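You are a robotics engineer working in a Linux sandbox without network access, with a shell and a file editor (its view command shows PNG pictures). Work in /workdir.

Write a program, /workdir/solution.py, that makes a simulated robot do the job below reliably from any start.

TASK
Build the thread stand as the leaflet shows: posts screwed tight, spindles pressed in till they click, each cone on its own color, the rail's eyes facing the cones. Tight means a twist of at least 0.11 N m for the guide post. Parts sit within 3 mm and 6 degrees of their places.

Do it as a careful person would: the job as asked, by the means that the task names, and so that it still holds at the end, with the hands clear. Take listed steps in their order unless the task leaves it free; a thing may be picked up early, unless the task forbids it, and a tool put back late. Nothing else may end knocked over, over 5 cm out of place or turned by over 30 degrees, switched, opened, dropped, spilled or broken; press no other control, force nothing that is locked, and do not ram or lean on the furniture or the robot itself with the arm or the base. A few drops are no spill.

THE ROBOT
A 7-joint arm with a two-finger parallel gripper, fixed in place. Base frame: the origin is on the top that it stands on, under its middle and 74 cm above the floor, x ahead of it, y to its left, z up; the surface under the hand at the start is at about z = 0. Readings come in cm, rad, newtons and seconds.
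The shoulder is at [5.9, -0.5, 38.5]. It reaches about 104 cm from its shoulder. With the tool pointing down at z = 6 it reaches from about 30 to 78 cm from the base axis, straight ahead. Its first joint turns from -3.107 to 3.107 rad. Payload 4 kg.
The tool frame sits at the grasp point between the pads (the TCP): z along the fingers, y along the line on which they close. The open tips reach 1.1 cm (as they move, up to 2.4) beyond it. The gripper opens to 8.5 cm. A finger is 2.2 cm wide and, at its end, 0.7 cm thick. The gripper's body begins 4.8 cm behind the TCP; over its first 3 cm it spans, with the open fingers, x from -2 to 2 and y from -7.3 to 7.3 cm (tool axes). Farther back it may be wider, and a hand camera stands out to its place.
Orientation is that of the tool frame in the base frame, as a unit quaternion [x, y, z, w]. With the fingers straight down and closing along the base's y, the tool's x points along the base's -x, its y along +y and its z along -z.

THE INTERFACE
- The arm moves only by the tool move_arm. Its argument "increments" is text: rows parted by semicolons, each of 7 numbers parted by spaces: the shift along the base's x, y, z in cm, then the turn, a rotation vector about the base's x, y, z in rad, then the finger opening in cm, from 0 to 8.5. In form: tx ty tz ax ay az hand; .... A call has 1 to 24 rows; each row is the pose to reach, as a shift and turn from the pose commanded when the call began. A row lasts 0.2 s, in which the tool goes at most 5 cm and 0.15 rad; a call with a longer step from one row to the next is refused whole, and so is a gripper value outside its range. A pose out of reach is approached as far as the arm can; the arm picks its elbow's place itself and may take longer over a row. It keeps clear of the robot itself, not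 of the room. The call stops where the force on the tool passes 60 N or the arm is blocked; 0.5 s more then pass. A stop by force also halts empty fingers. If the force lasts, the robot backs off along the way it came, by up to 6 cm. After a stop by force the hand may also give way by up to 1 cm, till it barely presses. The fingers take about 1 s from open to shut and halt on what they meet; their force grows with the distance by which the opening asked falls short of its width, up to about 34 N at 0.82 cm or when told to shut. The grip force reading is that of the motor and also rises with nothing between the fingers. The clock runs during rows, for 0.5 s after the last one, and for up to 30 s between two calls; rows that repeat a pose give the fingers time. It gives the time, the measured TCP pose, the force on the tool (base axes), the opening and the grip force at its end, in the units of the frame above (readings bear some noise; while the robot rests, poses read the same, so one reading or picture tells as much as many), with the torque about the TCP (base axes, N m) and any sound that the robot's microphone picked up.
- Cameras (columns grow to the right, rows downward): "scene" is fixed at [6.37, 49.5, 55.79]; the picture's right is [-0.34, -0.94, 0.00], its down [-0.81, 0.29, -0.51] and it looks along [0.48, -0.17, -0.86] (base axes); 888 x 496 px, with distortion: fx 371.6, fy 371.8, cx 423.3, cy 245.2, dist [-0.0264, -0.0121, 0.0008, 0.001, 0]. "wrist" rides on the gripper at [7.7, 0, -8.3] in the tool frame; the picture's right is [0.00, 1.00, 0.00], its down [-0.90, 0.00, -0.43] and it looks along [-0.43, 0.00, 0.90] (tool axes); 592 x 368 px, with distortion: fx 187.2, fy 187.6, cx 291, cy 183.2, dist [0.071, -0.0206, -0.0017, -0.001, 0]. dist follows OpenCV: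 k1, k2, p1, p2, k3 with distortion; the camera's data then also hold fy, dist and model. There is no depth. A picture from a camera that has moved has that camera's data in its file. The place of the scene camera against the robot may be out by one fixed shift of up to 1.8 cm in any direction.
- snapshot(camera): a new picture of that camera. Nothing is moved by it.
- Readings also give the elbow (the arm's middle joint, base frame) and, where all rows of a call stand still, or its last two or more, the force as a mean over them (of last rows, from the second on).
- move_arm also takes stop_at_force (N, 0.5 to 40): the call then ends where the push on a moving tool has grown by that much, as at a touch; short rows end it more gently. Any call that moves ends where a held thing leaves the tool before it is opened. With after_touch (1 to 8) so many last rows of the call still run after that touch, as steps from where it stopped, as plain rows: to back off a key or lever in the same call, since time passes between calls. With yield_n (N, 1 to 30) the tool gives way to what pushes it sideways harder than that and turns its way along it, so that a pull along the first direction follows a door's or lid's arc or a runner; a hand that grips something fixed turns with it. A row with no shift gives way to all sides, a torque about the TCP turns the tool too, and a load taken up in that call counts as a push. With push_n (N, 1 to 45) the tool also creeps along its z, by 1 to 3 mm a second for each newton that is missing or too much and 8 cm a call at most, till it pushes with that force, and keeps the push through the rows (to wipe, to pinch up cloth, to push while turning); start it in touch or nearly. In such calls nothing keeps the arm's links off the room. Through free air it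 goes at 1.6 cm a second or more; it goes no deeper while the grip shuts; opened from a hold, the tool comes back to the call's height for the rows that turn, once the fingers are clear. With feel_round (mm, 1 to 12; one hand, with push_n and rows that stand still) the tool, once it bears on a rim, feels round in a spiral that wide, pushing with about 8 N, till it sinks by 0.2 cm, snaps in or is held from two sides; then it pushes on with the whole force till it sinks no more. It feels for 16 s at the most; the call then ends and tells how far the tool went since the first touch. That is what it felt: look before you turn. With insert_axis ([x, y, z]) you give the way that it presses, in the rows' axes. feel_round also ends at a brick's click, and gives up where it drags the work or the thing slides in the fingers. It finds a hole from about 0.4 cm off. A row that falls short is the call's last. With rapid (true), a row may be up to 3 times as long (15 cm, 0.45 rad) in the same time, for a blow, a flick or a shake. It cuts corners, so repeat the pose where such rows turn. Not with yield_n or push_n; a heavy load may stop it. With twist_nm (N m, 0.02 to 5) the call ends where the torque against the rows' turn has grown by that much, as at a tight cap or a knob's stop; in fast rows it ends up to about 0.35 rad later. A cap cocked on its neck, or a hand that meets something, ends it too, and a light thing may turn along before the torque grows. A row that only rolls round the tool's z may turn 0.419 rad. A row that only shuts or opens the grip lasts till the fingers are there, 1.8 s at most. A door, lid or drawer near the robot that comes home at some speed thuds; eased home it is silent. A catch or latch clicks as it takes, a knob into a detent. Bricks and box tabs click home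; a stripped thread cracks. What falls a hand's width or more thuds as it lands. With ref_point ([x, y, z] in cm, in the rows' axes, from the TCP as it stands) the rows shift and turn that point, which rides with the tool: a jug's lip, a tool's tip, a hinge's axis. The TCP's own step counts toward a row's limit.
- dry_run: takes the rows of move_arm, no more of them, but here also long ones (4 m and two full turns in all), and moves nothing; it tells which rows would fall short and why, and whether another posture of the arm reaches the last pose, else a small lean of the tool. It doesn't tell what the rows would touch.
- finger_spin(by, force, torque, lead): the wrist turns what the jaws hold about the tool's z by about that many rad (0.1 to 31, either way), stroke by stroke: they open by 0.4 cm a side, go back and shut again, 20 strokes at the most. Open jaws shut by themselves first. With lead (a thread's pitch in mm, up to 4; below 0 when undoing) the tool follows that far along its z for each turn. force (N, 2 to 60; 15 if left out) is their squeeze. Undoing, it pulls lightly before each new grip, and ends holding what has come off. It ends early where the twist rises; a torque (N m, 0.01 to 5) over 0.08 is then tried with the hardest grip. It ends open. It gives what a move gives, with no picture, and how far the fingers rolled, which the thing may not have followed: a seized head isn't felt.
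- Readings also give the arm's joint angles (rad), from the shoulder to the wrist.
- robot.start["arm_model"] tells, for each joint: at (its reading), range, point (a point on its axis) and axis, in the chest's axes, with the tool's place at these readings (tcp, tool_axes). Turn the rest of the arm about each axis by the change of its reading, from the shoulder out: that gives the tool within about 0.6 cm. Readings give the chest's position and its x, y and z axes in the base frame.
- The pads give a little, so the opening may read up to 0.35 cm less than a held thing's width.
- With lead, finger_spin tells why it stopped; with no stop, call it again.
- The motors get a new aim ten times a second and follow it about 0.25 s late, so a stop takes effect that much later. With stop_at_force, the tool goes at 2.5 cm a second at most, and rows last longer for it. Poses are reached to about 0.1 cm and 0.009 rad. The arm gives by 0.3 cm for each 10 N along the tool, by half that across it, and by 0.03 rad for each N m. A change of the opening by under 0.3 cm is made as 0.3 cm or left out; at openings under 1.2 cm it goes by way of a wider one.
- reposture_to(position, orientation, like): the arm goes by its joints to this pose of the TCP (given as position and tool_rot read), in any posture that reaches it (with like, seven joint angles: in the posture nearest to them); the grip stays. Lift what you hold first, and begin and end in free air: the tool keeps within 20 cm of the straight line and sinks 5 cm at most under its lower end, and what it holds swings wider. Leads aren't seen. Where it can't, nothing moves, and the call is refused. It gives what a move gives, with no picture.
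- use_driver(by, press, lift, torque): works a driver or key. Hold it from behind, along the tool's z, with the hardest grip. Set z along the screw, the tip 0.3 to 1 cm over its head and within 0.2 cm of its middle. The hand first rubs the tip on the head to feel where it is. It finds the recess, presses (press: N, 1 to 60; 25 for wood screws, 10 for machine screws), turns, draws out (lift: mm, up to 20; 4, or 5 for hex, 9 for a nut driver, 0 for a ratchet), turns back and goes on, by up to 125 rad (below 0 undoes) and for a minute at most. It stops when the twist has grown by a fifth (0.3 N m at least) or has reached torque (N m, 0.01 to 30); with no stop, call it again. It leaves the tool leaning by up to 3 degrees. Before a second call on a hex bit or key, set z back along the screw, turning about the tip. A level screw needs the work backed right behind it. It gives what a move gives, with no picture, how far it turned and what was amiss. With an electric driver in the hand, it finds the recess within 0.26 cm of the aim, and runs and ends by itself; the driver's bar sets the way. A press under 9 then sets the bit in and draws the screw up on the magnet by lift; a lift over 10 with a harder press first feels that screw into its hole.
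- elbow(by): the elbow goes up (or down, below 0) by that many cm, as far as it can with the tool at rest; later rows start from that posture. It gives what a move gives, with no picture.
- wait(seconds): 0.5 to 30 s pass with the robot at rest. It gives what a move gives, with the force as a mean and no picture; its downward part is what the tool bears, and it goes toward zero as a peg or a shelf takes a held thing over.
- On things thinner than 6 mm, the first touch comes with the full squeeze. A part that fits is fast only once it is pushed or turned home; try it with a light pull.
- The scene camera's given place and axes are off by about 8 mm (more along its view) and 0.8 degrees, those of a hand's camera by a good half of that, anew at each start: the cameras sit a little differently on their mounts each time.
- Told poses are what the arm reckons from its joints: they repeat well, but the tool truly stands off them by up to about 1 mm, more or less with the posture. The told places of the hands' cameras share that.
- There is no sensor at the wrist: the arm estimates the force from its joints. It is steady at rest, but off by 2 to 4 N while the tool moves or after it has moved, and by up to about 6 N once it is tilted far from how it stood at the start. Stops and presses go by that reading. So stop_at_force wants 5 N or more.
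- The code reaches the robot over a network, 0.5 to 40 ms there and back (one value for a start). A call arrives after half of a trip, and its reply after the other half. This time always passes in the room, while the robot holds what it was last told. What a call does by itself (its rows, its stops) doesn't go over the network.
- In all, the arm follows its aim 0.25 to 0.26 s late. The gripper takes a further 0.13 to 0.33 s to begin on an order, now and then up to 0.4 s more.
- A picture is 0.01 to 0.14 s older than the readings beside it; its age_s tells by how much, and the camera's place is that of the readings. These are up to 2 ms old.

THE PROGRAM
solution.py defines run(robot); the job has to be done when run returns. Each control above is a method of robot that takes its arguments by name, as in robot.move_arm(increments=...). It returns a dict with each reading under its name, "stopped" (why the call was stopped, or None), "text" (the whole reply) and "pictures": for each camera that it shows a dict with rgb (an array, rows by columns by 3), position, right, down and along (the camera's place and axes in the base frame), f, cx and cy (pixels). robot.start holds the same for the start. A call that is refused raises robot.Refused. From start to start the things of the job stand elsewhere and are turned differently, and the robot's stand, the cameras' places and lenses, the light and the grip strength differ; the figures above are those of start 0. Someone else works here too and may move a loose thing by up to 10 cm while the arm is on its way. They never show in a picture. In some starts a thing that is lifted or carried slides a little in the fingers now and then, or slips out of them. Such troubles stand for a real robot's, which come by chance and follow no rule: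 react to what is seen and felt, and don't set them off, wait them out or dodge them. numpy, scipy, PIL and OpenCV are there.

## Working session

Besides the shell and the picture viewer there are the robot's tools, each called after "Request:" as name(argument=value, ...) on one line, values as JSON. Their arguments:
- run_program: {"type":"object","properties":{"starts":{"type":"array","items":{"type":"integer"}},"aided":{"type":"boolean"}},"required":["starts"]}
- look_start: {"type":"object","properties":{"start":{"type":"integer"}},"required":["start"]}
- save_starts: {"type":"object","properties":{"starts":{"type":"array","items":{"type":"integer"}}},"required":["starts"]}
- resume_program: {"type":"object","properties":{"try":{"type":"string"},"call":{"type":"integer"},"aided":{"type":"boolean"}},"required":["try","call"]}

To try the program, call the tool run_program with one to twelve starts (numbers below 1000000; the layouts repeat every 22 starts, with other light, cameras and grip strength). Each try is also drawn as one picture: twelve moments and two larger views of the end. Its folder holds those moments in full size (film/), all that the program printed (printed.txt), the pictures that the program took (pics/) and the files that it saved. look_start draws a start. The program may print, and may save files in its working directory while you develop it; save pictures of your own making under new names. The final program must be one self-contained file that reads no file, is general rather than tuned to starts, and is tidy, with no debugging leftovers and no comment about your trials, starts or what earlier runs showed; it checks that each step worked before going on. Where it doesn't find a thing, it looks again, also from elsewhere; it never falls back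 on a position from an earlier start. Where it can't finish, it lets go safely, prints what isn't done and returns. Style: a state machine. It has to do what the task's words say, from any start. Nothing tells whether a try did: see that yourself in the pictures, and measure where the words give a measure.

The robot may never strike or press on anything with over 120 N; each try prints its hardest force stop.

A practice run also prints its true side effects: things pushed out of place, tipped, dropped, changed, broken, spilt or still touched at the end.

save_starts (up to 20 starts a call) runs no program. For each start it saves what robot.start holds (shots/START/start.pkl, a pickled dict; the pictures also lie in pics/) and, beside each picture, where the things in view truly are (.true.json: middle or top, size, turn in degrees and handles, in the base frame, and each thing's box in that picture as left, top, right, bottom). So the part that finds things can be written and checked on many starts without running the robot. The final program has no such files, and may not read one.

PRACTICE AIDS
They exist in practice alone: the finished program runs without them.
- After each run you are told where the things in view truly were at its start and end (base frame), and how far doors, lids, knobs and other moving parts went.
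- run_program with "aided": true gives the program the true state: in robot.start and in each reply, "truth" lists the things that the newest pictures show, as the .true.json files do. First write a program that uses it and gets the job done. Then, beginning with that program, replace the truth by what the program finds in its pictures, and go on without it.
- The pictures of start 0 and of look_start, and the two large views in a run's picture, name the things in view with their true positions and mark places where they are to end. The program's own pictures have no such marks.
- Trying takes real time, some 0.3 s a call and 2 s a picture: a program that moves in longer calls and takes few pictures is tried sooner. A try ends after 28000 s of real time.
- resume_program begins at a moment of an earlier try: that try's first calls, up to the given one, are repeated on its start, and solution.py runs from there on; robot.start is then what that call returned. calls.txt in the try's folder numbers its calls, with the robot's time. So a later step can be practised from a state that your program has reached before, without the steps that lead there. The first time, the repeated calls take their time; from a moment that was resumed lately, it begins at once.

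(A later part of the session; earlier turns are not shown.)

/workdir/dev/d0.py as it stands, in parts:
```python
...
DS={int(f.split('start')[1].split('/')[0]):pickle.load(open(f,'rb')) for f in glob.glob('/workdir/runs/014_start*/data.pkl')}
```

View /workdir/v/a.png

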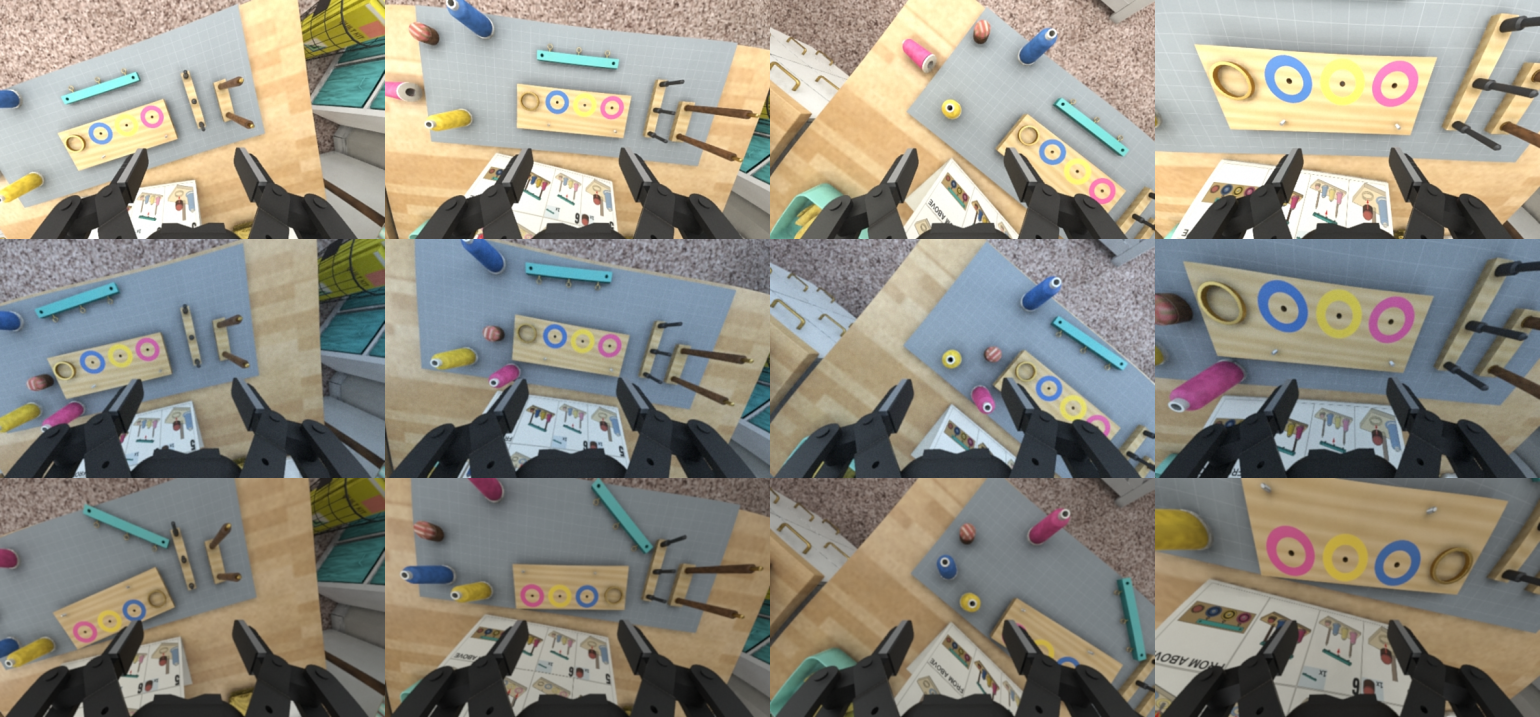

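```bash
cd /workdir; ls; cat show.sh; ls dev runs | head -80
```

```text
dev
mont.py
pics
runs
shots
show.sh
solution.py
start0
up.py
v
#!/bin/bash
# last run dir
ls -d /workdir/runs/* | sort -V | tail -1
dev:
ba0.py
cal5.pkl
d0.py
g1.py
m0.py
x0.py

runs:
002_start1
004_start5
005_start5
006_start5
007_start5
008_start5
009_start5
010_start5
011_start5
012_start5
013_start5
014_start0
014_start1
014_start12
014_start15
014_start17
014_start18
014_start2
014_start23
014_start26
014_start31
014_start33
014_start8
```

```bash
cd /workdir; cat dev/x0.py; cat dev/m0.py; cat dev/ba0.py; cat dev/d0.py; cat up.py
```

```text
import numpy as np, time, pickle, os
from scipy.spatial.transform import Rotation as Rot
D=np.radians
np.set_printoptions(suppress=True,precision=3)
def tool_R(yaw, pitch=0.0):
    R=np.column_stack([[np.cos(yaw),np.sin(yaw),0],[np.sin(yaw),-np.cos(yaw),0],[0,0,-1.]])
    return R@Rot.from_rotvec([0,pitch,0]).as_matrix()
class A:
    def __init__(s,robot,hand=8.5):
        s.r=robot; s.last=robot.start; s.hand=hand
    @property
    def p(s): return np.array(s.last['position'])
    @property
    def R(s): return Rot.from_quat(s.last['tool_rot']).as_matrix()
    def say(s,tag,r=None):
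        if r is not None: s.last=r
        r=s.last
        extra={k:v for k,v in r.items() if not k.startswith('stopped') and k not in('mean force','text','pictures','truth','position','stopped','time_s','tool_rot','contact_force','wrist_torque','grip_width','grip_force','joint angles','elbow','chest position','chest axes') and not k.startswith('joints allow')}
        print(tag,r['time_s'],r['position'],'F',r['contact_force'],'w',r['grip_width'],r['grip_force'],(r['stopped'] or '')[:60],extra or '')
    def go(s,p,R=None,hand=None,step=3.0,astep=0.14,hold=0,quiet=False,**kw):
        if hand is not None: s.hand=hand
        R=s.R if R is None else R
        while True:
            d=np.array(p)-s.p; w=Rot.from_matrix(R@s.R.T).as_rotvec()
            n=max(1,int(np.ceil(max(np.linalg.norm(d)/step,np.linalg.norm(w)/astep))))
            m=min(n,24)
            rows=';'.join(' '.join(f'{v:.4f}' for v in [*(d*k/n),*(w*k/n),s.hand]) for k in (list(range(1,m+1))+[m]*hold)[:24])
            s.last=s.r.move_arm(increments=rows,**kw)
            if m==n or s.last['stopped']: break
        if not quiet: s.say(f'go err {s.p-p} {Rot.from_matrix(s.R@R.T).as_rotvec()}')
        return s.last
    def fine(s,p,R,n=3):
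        s.go(p,R,quiet=True)
        for i in range(n): s.go(p,R,quiet=i<n-1)
    def still(s,n=1,hand=None,**kw):
        if hand is not None: s.hand=hand
        s.last=s.r.move_arm(increments=';'.join([f'0 0 0 0 0 0 {s.hand}']*n),**kw); s.say('still')
    def rel(s,d,n=1,**kw):
        s.last=s.r.move_arm(increments=';'.join(' '.join(f'{v*k/n:.4f}' for v in d)+f' 0 0 0 {s.hand}' for k in range(1,n+1)),**kw); s.say(f'rel {d}')
    def snap(s,c='wrist'): return s.r.snapshot(camera=c)
BY=D(134.53); BO=np.array([44.6,42.45,3.72])
def B(x,y,z=0): return BO+Rot.from_rotvec([0,0,BY]).apply([x,y,z])
import numpy as np, cv2, json, glob
from scipy.spatial.transform import Rotation as Rot
from scipy.optimize import least_squares
from scipy.ndimage import map_coordinates, gaussian_filter1d
class V:
    def __init__(s,f):
        s.name=f; j=json.load(open(f[:-4]+'.json')); s.j=j
        s.rgb=cv2.imread(f)[:,:,::-1].astype(np.float32)
        s.p0=np.array(j['position']); R=np.column_stack([j['right'],j['down'],j['along']]); u,_,vt=np.linalg.svd(R); s.R0=u@vt
        s.K=np.array([[j['f'],0,j['cx']],[0,j['fy'],j['cy']],[0,0,1]]); s.d=np.array(j['dist'],float); s.set(np.zeros(6))
    def set(s,c): s.p=s.p0+s.R0@c[:3]; s.R=s.R0@Rot.from_rotvec(c[3:6]).as_matrix()
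    def proj(s,P):
        q=(np.asarray(P,float)-s.p)@s.R; x=q[...,0]/q[...,2]; y=q[...,1]/q[...,2]; r=x*x+y*y; k1,k2,p1,p2,_=s.d
        g=1+k1*r+k2*r*r
        return np.stack([s.K[0,0]*(x*g+2*p1*x*y+p2*(r+2*x*x))+s.K[0,2],s.K[1,1]*(y*g+p1*(r+2*y*y)+2*p2*x*y)+s.K[1,2]],-1)
    def ray(s,px):
        u=cv2.undistortPointsIter(np.asarray(px,float).reshape(-1,1,2),s.K,s.d,None,None,(3,50,1e-9)).reshape(-1,2)
        return np.c_[u,np.ones(len(u))]@s.R.T
    def plane(s,px,z):
        d=s.ray(px); return s.p+d*((z-s.p[2])/d[:,2:3])
def snap(v,px,n,L):
    t=np.arange(-L,L+.01,.25); q=px[:,None]+t[None,:,None]*n[:,None]
    pr=np.stack([map_coordinates(v.rgb[...,c],[q[...,1],q[...,0]],order=1,mode='nearest') for c in range(3)],-1)
    g=np.linalg.norm(gaussian_filter1d(pr,3,axis=1,order=1,mode='nearest'),axis=-1)*4
    i=np.clip(g.argmax(1),1,len(t)-2); k=np.arange(len(px)); a,b,c=g[k,i-1],g[k,i],g[k,i+1]
    o=t[i]+.25*np.clip(.5*(a-c)/(a-2*b+c-1e-9),-1,1)
    ok=(b>8)&(abs(o)<L-.7)&(px[:,0]>5)&(px[:,0]<586)&(px[:,1]>5)&(px[:,1]<362)&(pr.max(-1).min(1)>90)
    return px+o[:,None]*n,ok
def ortho(v,c,yaw,z,w,h,s=20):
    a,b=np.meshgrid((np.arange(w*s)-w*s/2)/s,-(np.arange(h*s)-h*s/2)/s)
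    P=np.stack([c[0]+a*np.cos(yaw)-b*np.sin(yaw),c[1]+a*np.sin(yaw)+b*np.cos(yaw),a*0+z],-1)
    q=v.proj(P).astype(np.float32); return cv2.remap(v.rgb,q[...,0],q[...,1],cv2.INTER_CUBIC)
def side(v,c,z0,z1,w,s=40,ax=np.array([0,0,1.])):
    c=np.array([c[0],c[1],0.]) if len(c)==2 else np.array(c)
    u=np.cross(ax,v.p-c); u/=np.linalg.norm(u)
    a,b=np.meshgrid((np.arange(int(w*s))-w*s/2)/s,z1-np.arange(int((z1-z0)*s))/s)
    q=v.proj(c+a[...,None]*u+b[...,None]*ax).astype(np.float32); im=cv2.remap(v.rgb,q[...,0],q[...,1],cv2.INTER_CUBIC)
    for k in range(int(np.ceil(z0)),int(z1)+1):
        r=min(int((z1-k)*s),len(im)-1); im[r,:8]=(255,0,0); im[r,::4]=(255,0,0); cv2.putText(im,str(k),(8,r+4),0,.35,(255,0,0),1)
    for k in range(-int(w/2),int(w/2)+1): im[::4,min(int(w*s/2+k*s),im.shape[1]-1)]=(0,255,0)
    return im
def save(f,ims,gamma=1):
    h=max(i.shape[0] for i in ims); im=np.hstack([np.pad(i,((0,h-i.shape[0]),(0,4),(0,0))) for i in ims])
    cv2.imwrite(f,(np.clip(im/255,0,1)**gamma*255).astype(np.uint8)[:,:,::-1])
from m0 import *
import pickle
vs=[V(f) for f in sorted(glob.glob('../runs/005_start5/pics/*wrist.png'))][1:]
# x: cal6, bx,by,yaw,z, pitch, ro, ri, dpitch
x=np.r_[np.zeros(6),40.4,43.0,np.radians(134),3.3,8.2,3.45,2.12,0, 0,0,0,0]
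x[6:8]+=np.array([[np.cos(x[8]),-np.sin(x[8])],[np.sin(x[8]),np.cos(x[8])]])@[-3.65,-2.4]
th=np.linspace(0,2*np.pi,48,endpoint=False)
def model(x,dth=0):
    P=[]
    for k in(-1,0,1):
        for r in x[11:13]:
            P.append(np.c_[k*x[10]+(k==0)*x[13]+r*np.cos(th+dth),r*np.sin(th+dth),0*th])
    return np.vstack(P)@Rot.from_rotvec([0,0,x[8]]).as_matrix().T+[x[6],x[7],x[9]]
for free in (14,18):
  for L in (5,3,2.5,2.5):
    obs=[]
    for v in vs:
        v.set(x[:6]); P=model(x); px=v.proj(P); t=v.proj(model(x,.01))-px; n=np.c_[t[:,1],-t[:,0]]; n/=np.linalg.norm(n,axis=1)[:,None]
        e,ok=snap(v,px,n,L); q=(P-v.p)@v.R; ok&=(q[:,2]>3)&(np.hypot(q[:,0],q[:,1])<1.7*q[:,2])&(q[:,2]<40)
        obs.append((e,n,ok))
    def res(y,split=False):
        xx=x.copy(); xx[:free]=y; r=[]
        for v,(e,n,ok) in zip(vs,obs):
            v.set(xx[:6]); v.K[0,0]=v.j['f']+xx[14]; v.K[1,1]=v.j['fy']+xx[15]; v.K[0,2]=v.j['cx']+xx[16]; v.K[1,2]=v.j['cy']+xx[17]
            r.append(((v.proj(model(xx))-e)*n).sum(1)[ok])
        return r if split else np.concatenate(r)
    x[:free]=least_squares(res,x[:free],loss='cauchy',f_scale=.4).x
  print(np.round(x,3),np.degrees(x[8])); print([(len(r),round(float(np.median(abs(r))),2)) for r in res(x[:free],True) if len(r)])
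  if free==14: pickle.dump(x.copy(),open('cal5.pkl','wb'))
import pickle,glob,numpy as np,cv2
DS={int(f.split('start')[1].split('/')[0]):pickle.load(open(f,'rb')) for f in glob.glob('/workdir/runs/014_start*/data.pkl')}
import sys,cv2,numpy as np
# up.py out scale cols file[:x0,y0,x1,y1] ...
out,sc,cols=sys.argv[1],float(sys.argv[2]),int(sys.argv[3]); ims=[]
for a in sys.argv[4:]:
    f,*b=a.split(':'); im=cv2.imread(f)
    if b: x0,y0,x1,y1=map(int,b[0].split(',')); im=im[y0:y1,x0:x1]
    im=cv2.resize(im,None,fx=sc,fy=sc,interpolation=cv2.INTER_CUBIC)
    cv2.putText(im,f.split('/')[-1][:-4],(3,12),0,0.4,(0,0,255),1)
    ims.append(im)
h=max(i.shape[0] for i in ims); w=max(i.shape[1] for i in ims)
ims=[np.pad(i,((0,h-i.shape[0]),(0,w-i.shape[1]),(0,0))) for i in ims]
while len(ims)%cols: ims.append(ims[0]*0)
cv2.imwrite(out,np.vstack([np.hstack(ims[i:i+cols]) for i in range(0,len(ims),cols)]))
```

```bash
cd /workdir; cat solution.py
```

```text
import numpy as np, time, pickle, os
from scipy.spatial.transform import Rotation as Rot
D=np.radians
np.set_printoptions(suppress=True,precision=3)
def tool_R(yaw, pitch=0.0):
    R=np.column_stack([[np.cos(yaw),np.sin(yaw),0],[np.sin(yaw),-np.cos(yaw),0],[0,0,-1.]])
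    return R@Rot.from_rotvec([0,pitch,0]).as_matrix()
class A:
    def __init__(s,robot,hand=8.5):
        s.r=robot; s.last=robot.start; s.hand=hand
    @property
    def p(s): return np.array(s.last['position'])
    @property
    def R(s): return Rot.from_quat(s.last['tool_rot']).as_matrix()
    def say(s,tag,r=None):
        if r is not None: s.last=r
        r=s.last
        extra={k:v for k,v in r.items() if not k.startswith('stopped') and k not in('mean force','text','pictures','truth','position','stopped','time_s','tool_rot','contact_force','wrist_torque','grip_width','grip_force','joint angles','elbow','chest position','chest axes') and not k.startswith('joints allow')}
        print(tag,r['time_s'],r['position'],'F',r['contact_force'],'w',r['grip_width'],r['grip_force'],(r['stopped'] or '')[:60],extra or '')
    def go(s,p,R=None,hand=None,step=3.0,astep=0.14,hold=0,quiet=False,**kw):
        if hand is not None: s.hand=hand
        R=s.R if R is None else R
        while True:
            d=np.array(p)-s.p; w=Rot.from_matrix(R@s.R.T).as_rotvec()
            n=max(1,int(np.ceil(max(np.linalg.norm(d)/step,np.linalg.norm(w)/astep))))
            m=min(n,24)
            rows=';'.join(' '.join(f'{v:.4f}' for v in [*(d*k/n),*(w*k/n),s.hand]) for k in (list(range(1,m+1))+[m]*hold)[:24])
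            s.last=s.r.move_arm(increments=rows,**kw)
            if m==n or s.last['stopped']: break
        if not quiet: s.say(f'go err {s.p-p} {Rot.from_matrix(s.R@R.T).as_rotvec()}')
        return s.last
    def fine(s,p,R,n=3):
        s.go(p,R,quiet=True)
        for i in range(n): s.go(p,R,quiet=i<n-1)
    def still(s,n=1,hand=None,**kw):
        if hand is not None: s.hand=hand
        s.last=s.r.move_arm(increments=';'.join([f'0 0 0 0 0 0 {s.hand}']*n),**kw); s.say('still')
    def rel(s,d,n=1,**kw):
        s.last=s.r.move_arm(increments=';'.join(' '.join(f'{v*k/n:.4f}' for v in d)+f' 0 0 0 {s.hand}' for k in range(1,n+1)),**kw); s.say(f'rel {d}')
    def snap(s,c='wrist'): return s.r.snapshot(camera=c)
BY=D(134.53); BO=np.array([44.6,42.45,3.72])
def B(x,y,z=0): return BO+Rot.from_rotvec([0,0,BY]).apply([x,y,z])
def run(robot):
    a=A(robot); T=robot.start['truth']; out=[]
    base=[t for t in T if 'base' in t['name']][0]; y=D(base['yaw']); u=np.array([np.cos(y),np.sin(y),0]); n=np.array([-u[1],u[0],0])
    c=np.array([*base['centre'][:2],3.9])-3.65*u-2.4*n
    def az(p): return np.arctan2(p[1],p[0]-6)
    st={'psi':np.pi-az(a.p)}
    if a.last['joint angles'][6]<0: st['psi']-=2*np.pi
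    def look(tgt,psi,pitch,dist,lean=8):
        R=tool_R(az(tgt)+D(psi),D(pitch)); d=R@[-np.sin(D(lean)),0,np.cos(D(lean))]
        p=tgt-d*dist-R@[7.7,0,-8.3]
        while abs(D(psi)-st['psi'])>2.0:
            st['psi']+=np.sign(D(psi)-st['psi'])*1.5; a.go(a.p,tool_R(az(a.p)+st['psi']),quiet=True)
        st['psi']=D(psi)
        a.go(p,R,quiet=True,hold=1); r=a.snap()
        out.append(dict(pic=r['pictures']['wrist'],last={k:v for k,v in a.last.items() if k!='pictures'},truth=r['truth']))
        if np.linalg.norm(a.p-p)>.3: print('short',p,a.p)
    a.go([a.p[0],a.p[1],max(a.p[2],33)],quiet=True)
    t=np.array([-.707,.707,0]); m=np.array([*base['centre'][:2],1.3])+[3,3,0]
    look(m-24*t,0,15,39,15); look(m,0,15,39,15); look(m+24*t,0,15,39,15); look(m+34*t+[-4,-4,0],0,25,37,15)
    look(c,100,0,24,14); look(c,100,-20,20); look(c,0,0,20);look(c,0,25,20); look(c,-100,0,20); look(c,-100,20,22)
    look(m-26*t+[-3,-3,0],-90,0,35,10);  look(m-26*t+[-3,-3,0],0,0,35,10)
    pickle.dump(dict(views=out,start=robot.start),open('data.pkl','wb'))
```

View /workdir/start0/pics/000_scene.png

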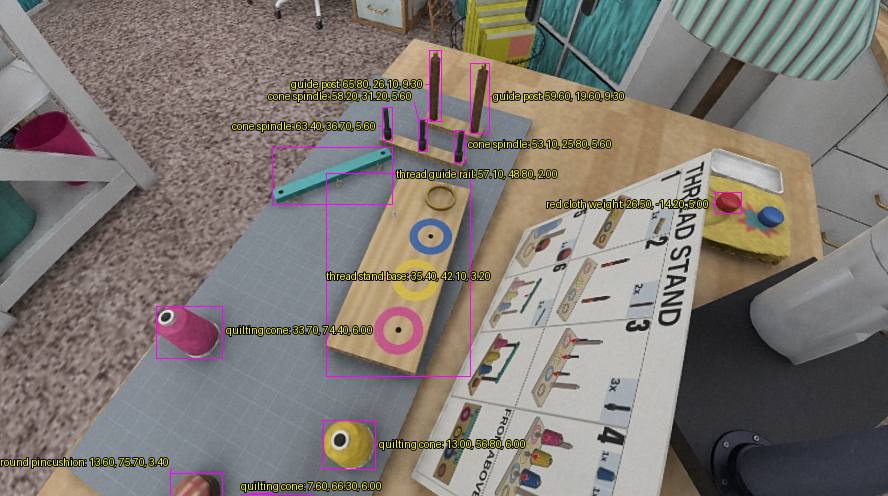

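```bash
cd /workdir; ls runs/014_start1/pics; python3 up.py v/a.png 1 3 runs/014_start1/pics/*wrist.png; python3 -c "
import sys; sys.path.insert(0,'dev')
from d0 import *
for t in DS[1]['start']['truth']: print(t)
print(DS[1]['start'].keys())
print(DS[1]['start']['arm_model'])
"
```

```text
000_scene.json
000_scene.png
000_wrist.json
000_wrist.png
005_wrist.json
005_wrist.png
007_wrist.json
007_wrist.png
009_wrist.json
009_wrist.png
012_wrist.json
012_wrist.png
014_wrist.json
014_wrist.png
016_wrist.json
016_wrist.png
019_wrist.json
019_wrist.png
021_wrist.json
021_wrist.png
024_wrist.json
024_wrist.png
026_wrist.json
026_wrist.png
028_wrist.json
028_wrist.png
031_wrist.json
031_wrist.png
{'name': 'thread stand base', 'centre': [37.4, 40.5, 3.2], 'size': [33.0, 13.0, 3.8], 'yaw': 135.0, 'tilt': 0, 'foot_top_z': [1.3, 5.1]}
{'name': 'quilting cone', 'centre': [1.7, 77.0, 2.2], 'size': [5.4, 5.1, 9.4], 'yaw': 31.0, 'tilt': 94, 'foot_top_z': [-1.5, 5.9]}
{'name': 'quilting cone', 'centre': [9.7, 60.2, 6.0], 'size': [5.4, 5.1, 9.4], 'yaw': -157.0, 'tilt': 0, 'foot_top_z': [1.3, 10.7]}
{'name': 'quilting cone', 'centre': [32.9, 73.3, 6.0], 'size': [5.4, 5.1, 9.4], 'yaw': 85.0, 'tilt': 0, 'foot_top_z': [1.3, 10.7]}
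{'name': 'thread guide rail', 'centre': [48.7, 51.9, 2.0], 'size': [23.2, 4.5, 1.3], 'yaw': 135.0, 'tilt': 0, 'foot_top_z': [1.3, 2.6]}
{'name': 'round pincushion', 'centre': [20.2, 80.4, 3.4], 'size': [4.4, 4.4, 4.1], 'yaw': 100.0, 'tilt': 0, 'foot_top_z': [1.3, 5.4]}
{'name': 'cone spindle', 'centre': [62.5, 30.4, 5.6], 'size': [1.6, 1.6, 8.3], 'yaw': -45.0, 'tilt': 0, 'foot_top_z': [1.4, 9.7]}
{'name': 'cone spindle', 'centre': [57.3, 25.1, 5.6], 'size': [1.6, 1.6, 8.3], 'yaw': -45.0, 'tilt': 0, 'foot_top_z': [1.4, 9.7]}
{'name': 'cone spindle', 'centre': [52.0, 19.7, 5.6], 'size': [1.6, 1.6, 8.3], 'yaw': -45.0, 'tilt': 0, 'foot_top_z': [1.4, 9.7]}
{'name': 'guide post', 'centre': [64.7, 19.8, 9.3], 'size': [1.8, 1.8, 16.0], 'yaw': -45.0, 'tilt': 0, 'foot_top_z': [1.3, 17.3]}
{'name': 'guide post', 'centre': [58.4, 13.4, 9.3], 'size': [1.8, 1.8, 16.0], 'yaw': -45.0, 'tilt': 0, 'foot_top_z': [1.3, 17.3]}
dict_keys(['stopped', 'text', 'time_s', 'position', 'tool_rot', 'contact_force', 'wrist_torque', 'grip_width', 'grip_force', 'joint angles', 'elbow', 'chest position', 'chest axes', 'truth', 'pictures', 'arm_model'])
{'at': [-0.3927, 0.71175, -1.05819, 1.4858, 0.62989, 1.31214, 2.4185], 'range': [[-3.05433, 3.05433], [-2.19911, 2.19911], [-3.05433, 3.05433], [0.03491, 2.53073], [-3.05433, 3.05433], [-2.04204, 2.04204], [-3.05433, 3.05433]], 'point': [[6.0, 0.0, -12.83], [5.79, -0.5, 0.0], [18.25, -6.34, 15.93], [30.67, -11.15, 32.23], [45.52, 2.62, 27.28], [53.19, 9.41, 24.58], [53.2, 9.42, 7.83]], 'axis': [[0.0, 0.0, 1.0], [0.3827, 0.9239, 0.0], [-0.6034, 0.25, -0.7572], [-0.4219, 0.7057, 0.5692], [-0.7254, -0.6394, 0.255], [-0.6613, 0.7501, -0.0006], [-0.001, -0.0001, 1.0]], 'slides': [False, False, False, False, False, False, False], 'tcp': [53.21, 9.43, -6.37], 'tool_axes':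 [[-1.0, 0.0006, -0.001], [0.0006, 1.0, 0.0001], [0.001, 0.0001, -1.0]]}
```

View /workdir/v/a.png

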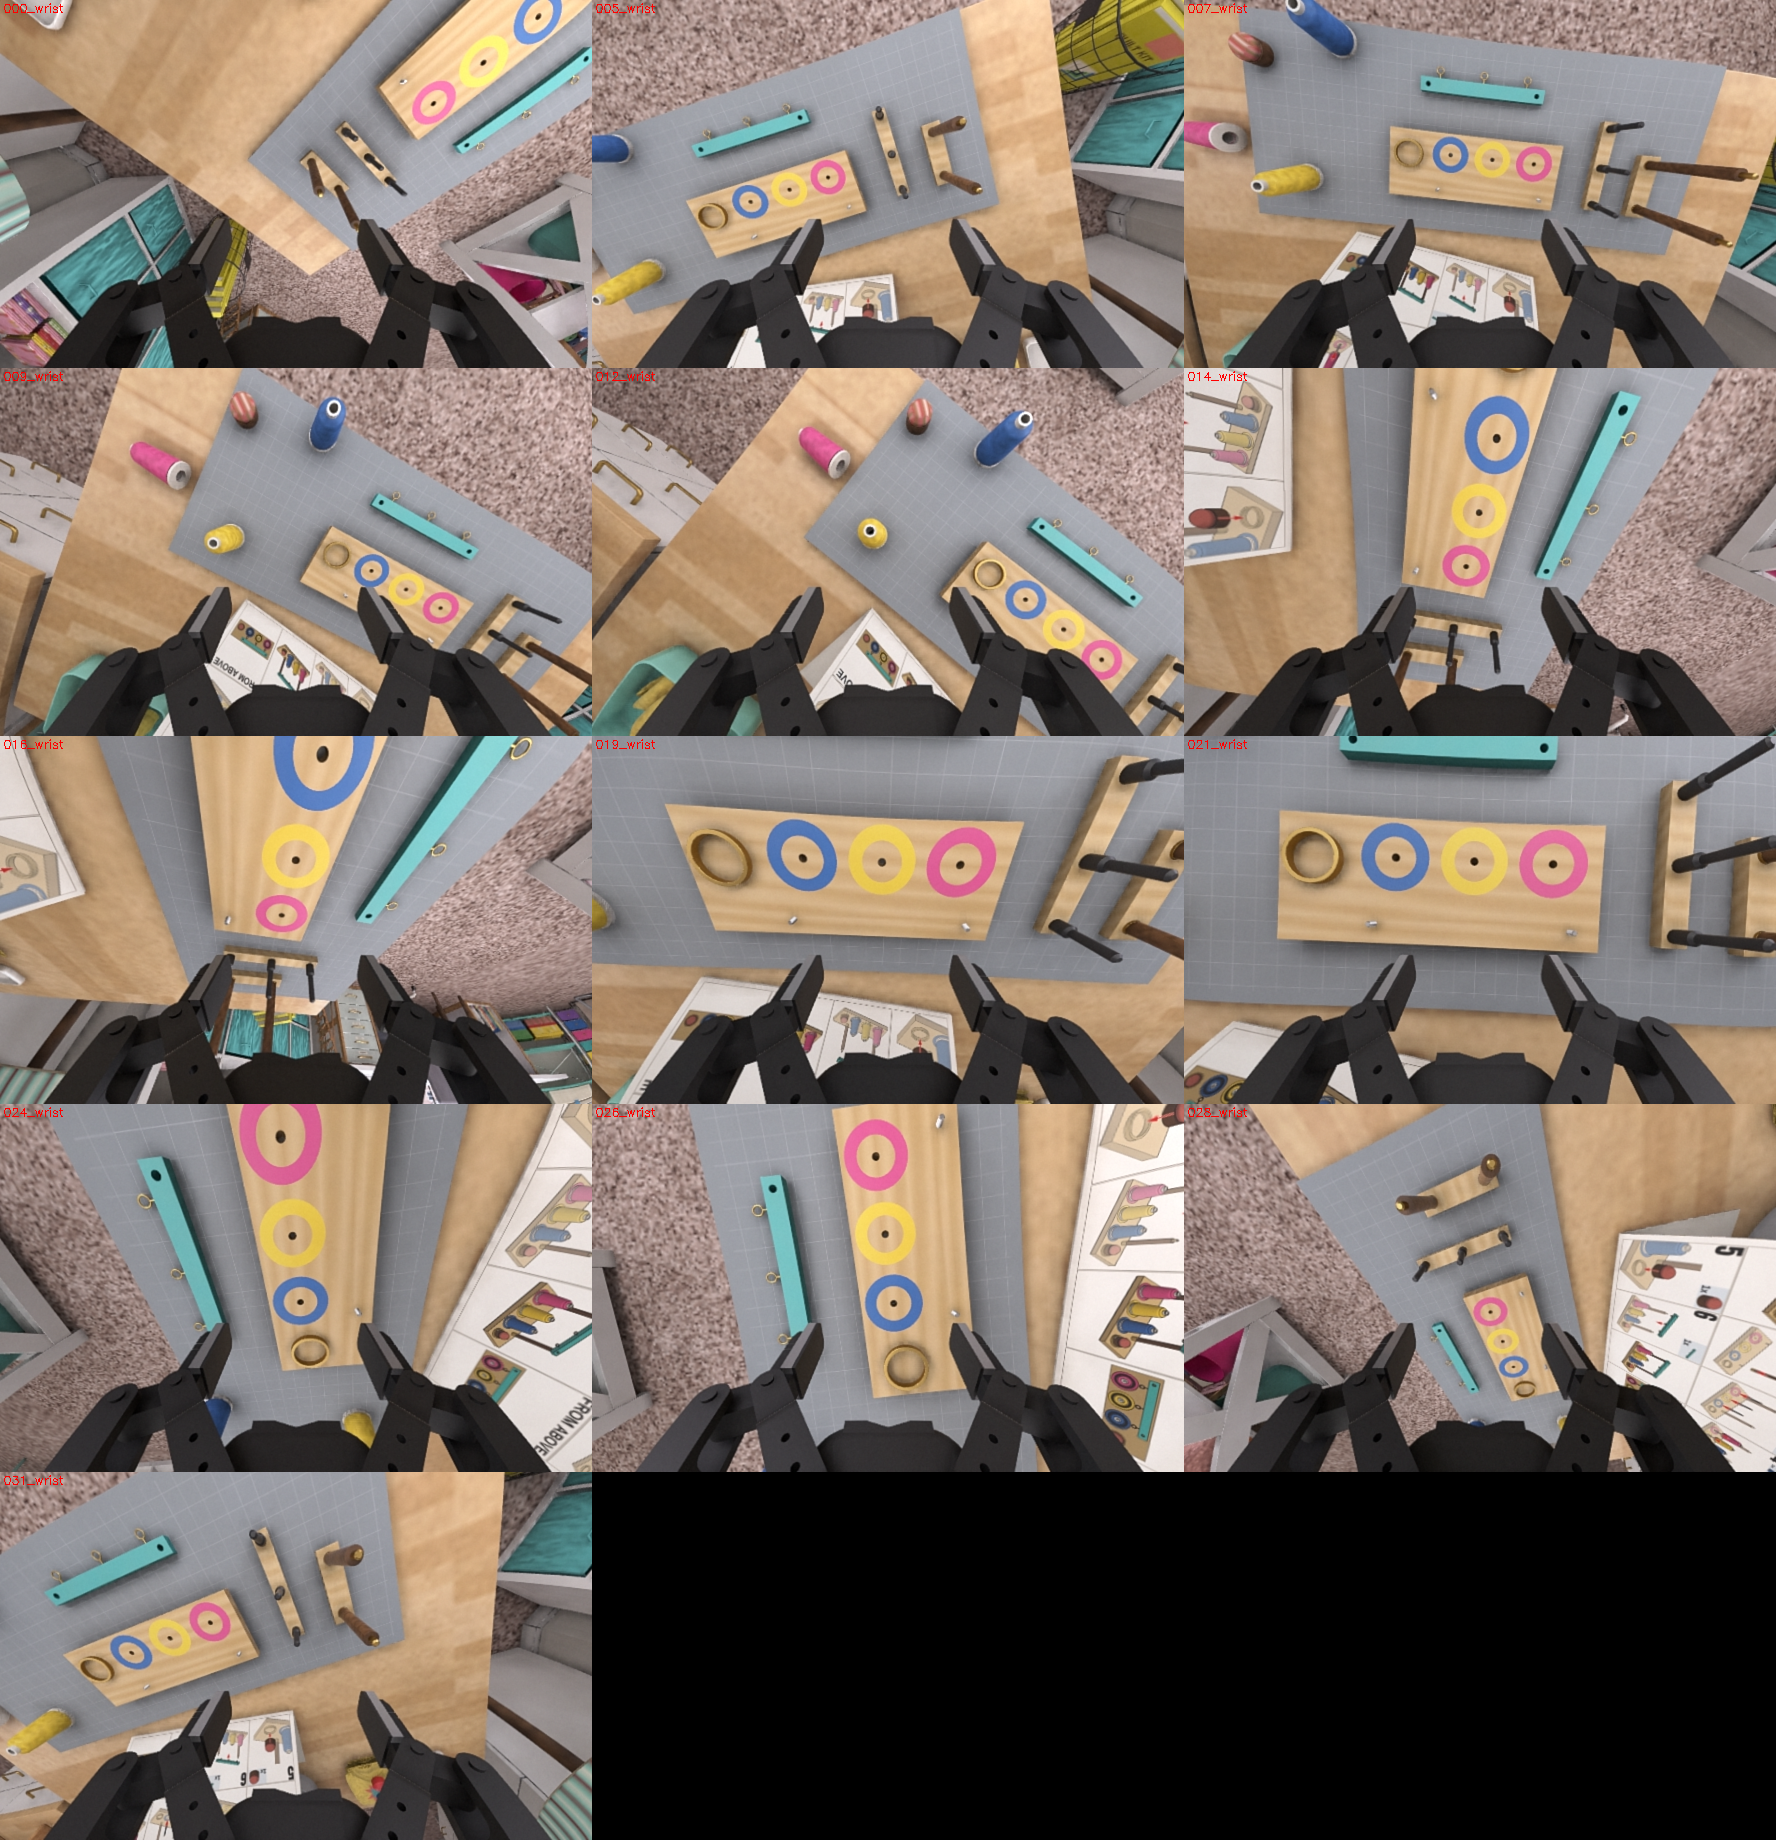

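```bash
cd /workdir; cat > /tmp/a.py <<'E'
import sys; sys.path.insert(0,'dev')
from d0 import *
np.set_printoptions(suppress=True,precision=3,linewidth=200)
d=DS[1]
print({k:v for k,v in d['views'][0]['pic'].items() if k!='rgb'})
for v in d['views']: print(v['last']['position'],v['last']['joint angles'],v['last']['elbow'])
names=set()
for s,d in sorted(DS.items()):
    for v in d['views']:
        for t in v['truth']: names.add(t['name'])
print(names)
for s,d in sorted(DS.items()):
    T={}
    for v in d['views']+[d['start']]:
        for t in v['truth']: T[t['name']]=t
    print(s,[(k[:12],T[k]['centre'],T[k]['size'],T[k].get('yaw')) for k in T if any(w in k for w in('leaf','mat','holder','base','rack'))])
E
python3 /tmp/a.py
```

```text
{'position': array([57.29, 26.44, 40.39]), 'right': array([ 0.461, -0.888,  0.002]), 'down': array([-0.873, -0.453,  0.179]), 'along': array([-0.158, -0.084, -0.984]), 'f': 187.2, 'cx': 291.0, 'cy': 183.2, 'fy': 187.6, 'dist': array([ 0.071, -0.021, -0.002, -0.001,  0.   ]), 'model': 'radial', 'age_s': 0.133}
[52.66, 24.09, 30.39] [0.234, 0.459, -0.346, 1.679, 0.237, 0.773, -0.197] [24.1, 3.7, 76.3]
[37.11, 39.32, 30.2] [0.55, 0.44, -0.496, 1.749, 0.333, 0.764, -0.291] [21.39, 8.69, 76.71]
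[21.93, 55.43, 30.38] [0.953, 0.613, -0.559, 1.484, 0.431, 0.895, -0.33] [20.39, 19.09, 73.1]
[11.39, 53.67, 26.9] [1.117, 0.497, -0.49, 1.869, 0.583, 0.445, -0.518] [15.2, 17.49, 75.61]
[43.36, 38.61, 18.88] [0.337, 0.955, -0.894, 1.452, 0.782, 1.114, 1.216] [38.39, 10.51, 63.22]
[42.24, 39.28, 16.43] [0.639, 0.932, -0.691, 1.534, 1.021, 1.141, 0.857] [33.29, 19.39, 63.89]
[38.42, 35.94, 15.38] [0.522, 0.789, -0.497, 1.695, 0.496, 0.782, -0.419] [31.99, 14.21, 68.29]
[35.4, 32.71, 12.23] [1.119, 0.696, 0.386, 2.328, 0.688, -0.368, -0.742] [18.39, 24.2, 70.62]
[38.7, 43.46, 15.41] [0.986, 0.824, 0.112, 1.468, -0.11, 0.862, -1.742] [23.51, 25.49, 67.0]
[36.11, 46.69, 15.07] [1.319, 0.965, 0.314, 1.258, 0.061, 1.093, -2.058] [15.2, 33.5, 62.3]
[55.13, 23.58, 27.43] [0.579, 0.672, 0.236, 1.34, -0.155, 1.152, -1.48] [28.28, 13.91, 71.3]
[54.29, 21.42, 27.46] [0.325, 0.639, -0.159, 1.4, 0.106, 1.114, -0.075] [29.91, 7.4, 72.29]
{'guide post', 'quilting cone', 'thread stand leaflet', 'thread stand base', 'thread guide rail', 'thread stand project board', 'round pincushion', 'cone spindle'}
0 [('thread stand', [35.4, 42.1, 3.2], [33.0, 13.0, 3.8], -37.0), ('thread stand', [14.3, 29.1, 13.3], [42.0, 19.3, 26.5], 132.0)]
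1 [('thread stand', [37.4, 40.5, 3.2], [33.0, 13.0, 3.8], 135.0), ('thread stand', [12.2, 23.1, 13.3], [42.0, 19.3, 26.5], 125.0)]
2 [('thread stand', [48.3, 36.3, 3.2], [33.0, 13.0, 3.8], 134.0), ('thread stand', [26.3, 19.5, 13.3], [42.0, 19.3, 26.5], 133.0)]
8 [('thread stand', [32.8, 45.2, 3.2], [33.0, 13.0, 3.8], 136.0), ('thread stand', [17.2, 19.0, 13.3], [42.0, 19.3, 26.5], 130.0)]
12 [('thread stand', [33.2, 44.6, 3.2], [33.0, 13.0, 3.8], 134.0), ('thread stand', [17.9, 20.8, 13.3], [42.0, 19.3, 26.5], 132.0)]
15 [('thread stand', [46.1, 40.0, 3.2], [33.0, 13.0, 3.8], 122.0), ('thread stand', [16.8, 26.9, 13.3], [42.0, 19.3, 26.5], 134.0)]
17 [('thread stand', [43.3, 37.1, 3.2], [33.0, 13.0, 3.8], 148.0), ('thread stand', [18.4, 23.3, 13.3], [42.0, 19.3, 26.5], 139.0)]
18 [('thread stand', [45.9, 38.3, 3.2], [33.0, 13.0, 3.8], 136.0), ('thread stand', [21.3, 24.5, 13.3], [42.0, 19.3, 26.5], 136.0)]
23 [('thread stand', [37.4, 40.6, 3.2], [33.0, 13.0, 3.8], 135.0), ('thread stand', [12.2, 23.1, 13.3], [42.0, 19.3, 26.5], 125.0)]
26 [('thread stand', [31.8, 44.6, 3.2], [33.0, 13.0, 3.8], 135.0), ('thread stand', [13.6, 19.6, 13.3], [42.0, 19.3, 26.5], 135.0)]
31 [('thread stand', [37.1, 46.3, 3.2], [33.0, 13.0, 3.8], 135.0), ('thread stand', [16.4, 26.8, 13.3], [42.0, 19.3, 26.5], 135.0)]
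33 [('thread stand', [47.3, 31.6, 3.2], [33.0, 13.0, 3.8], 122.0), ('thread stand', [26.5, 14.0, 13.3], [42.0, 19.3, 26.5], 135.0)]
```

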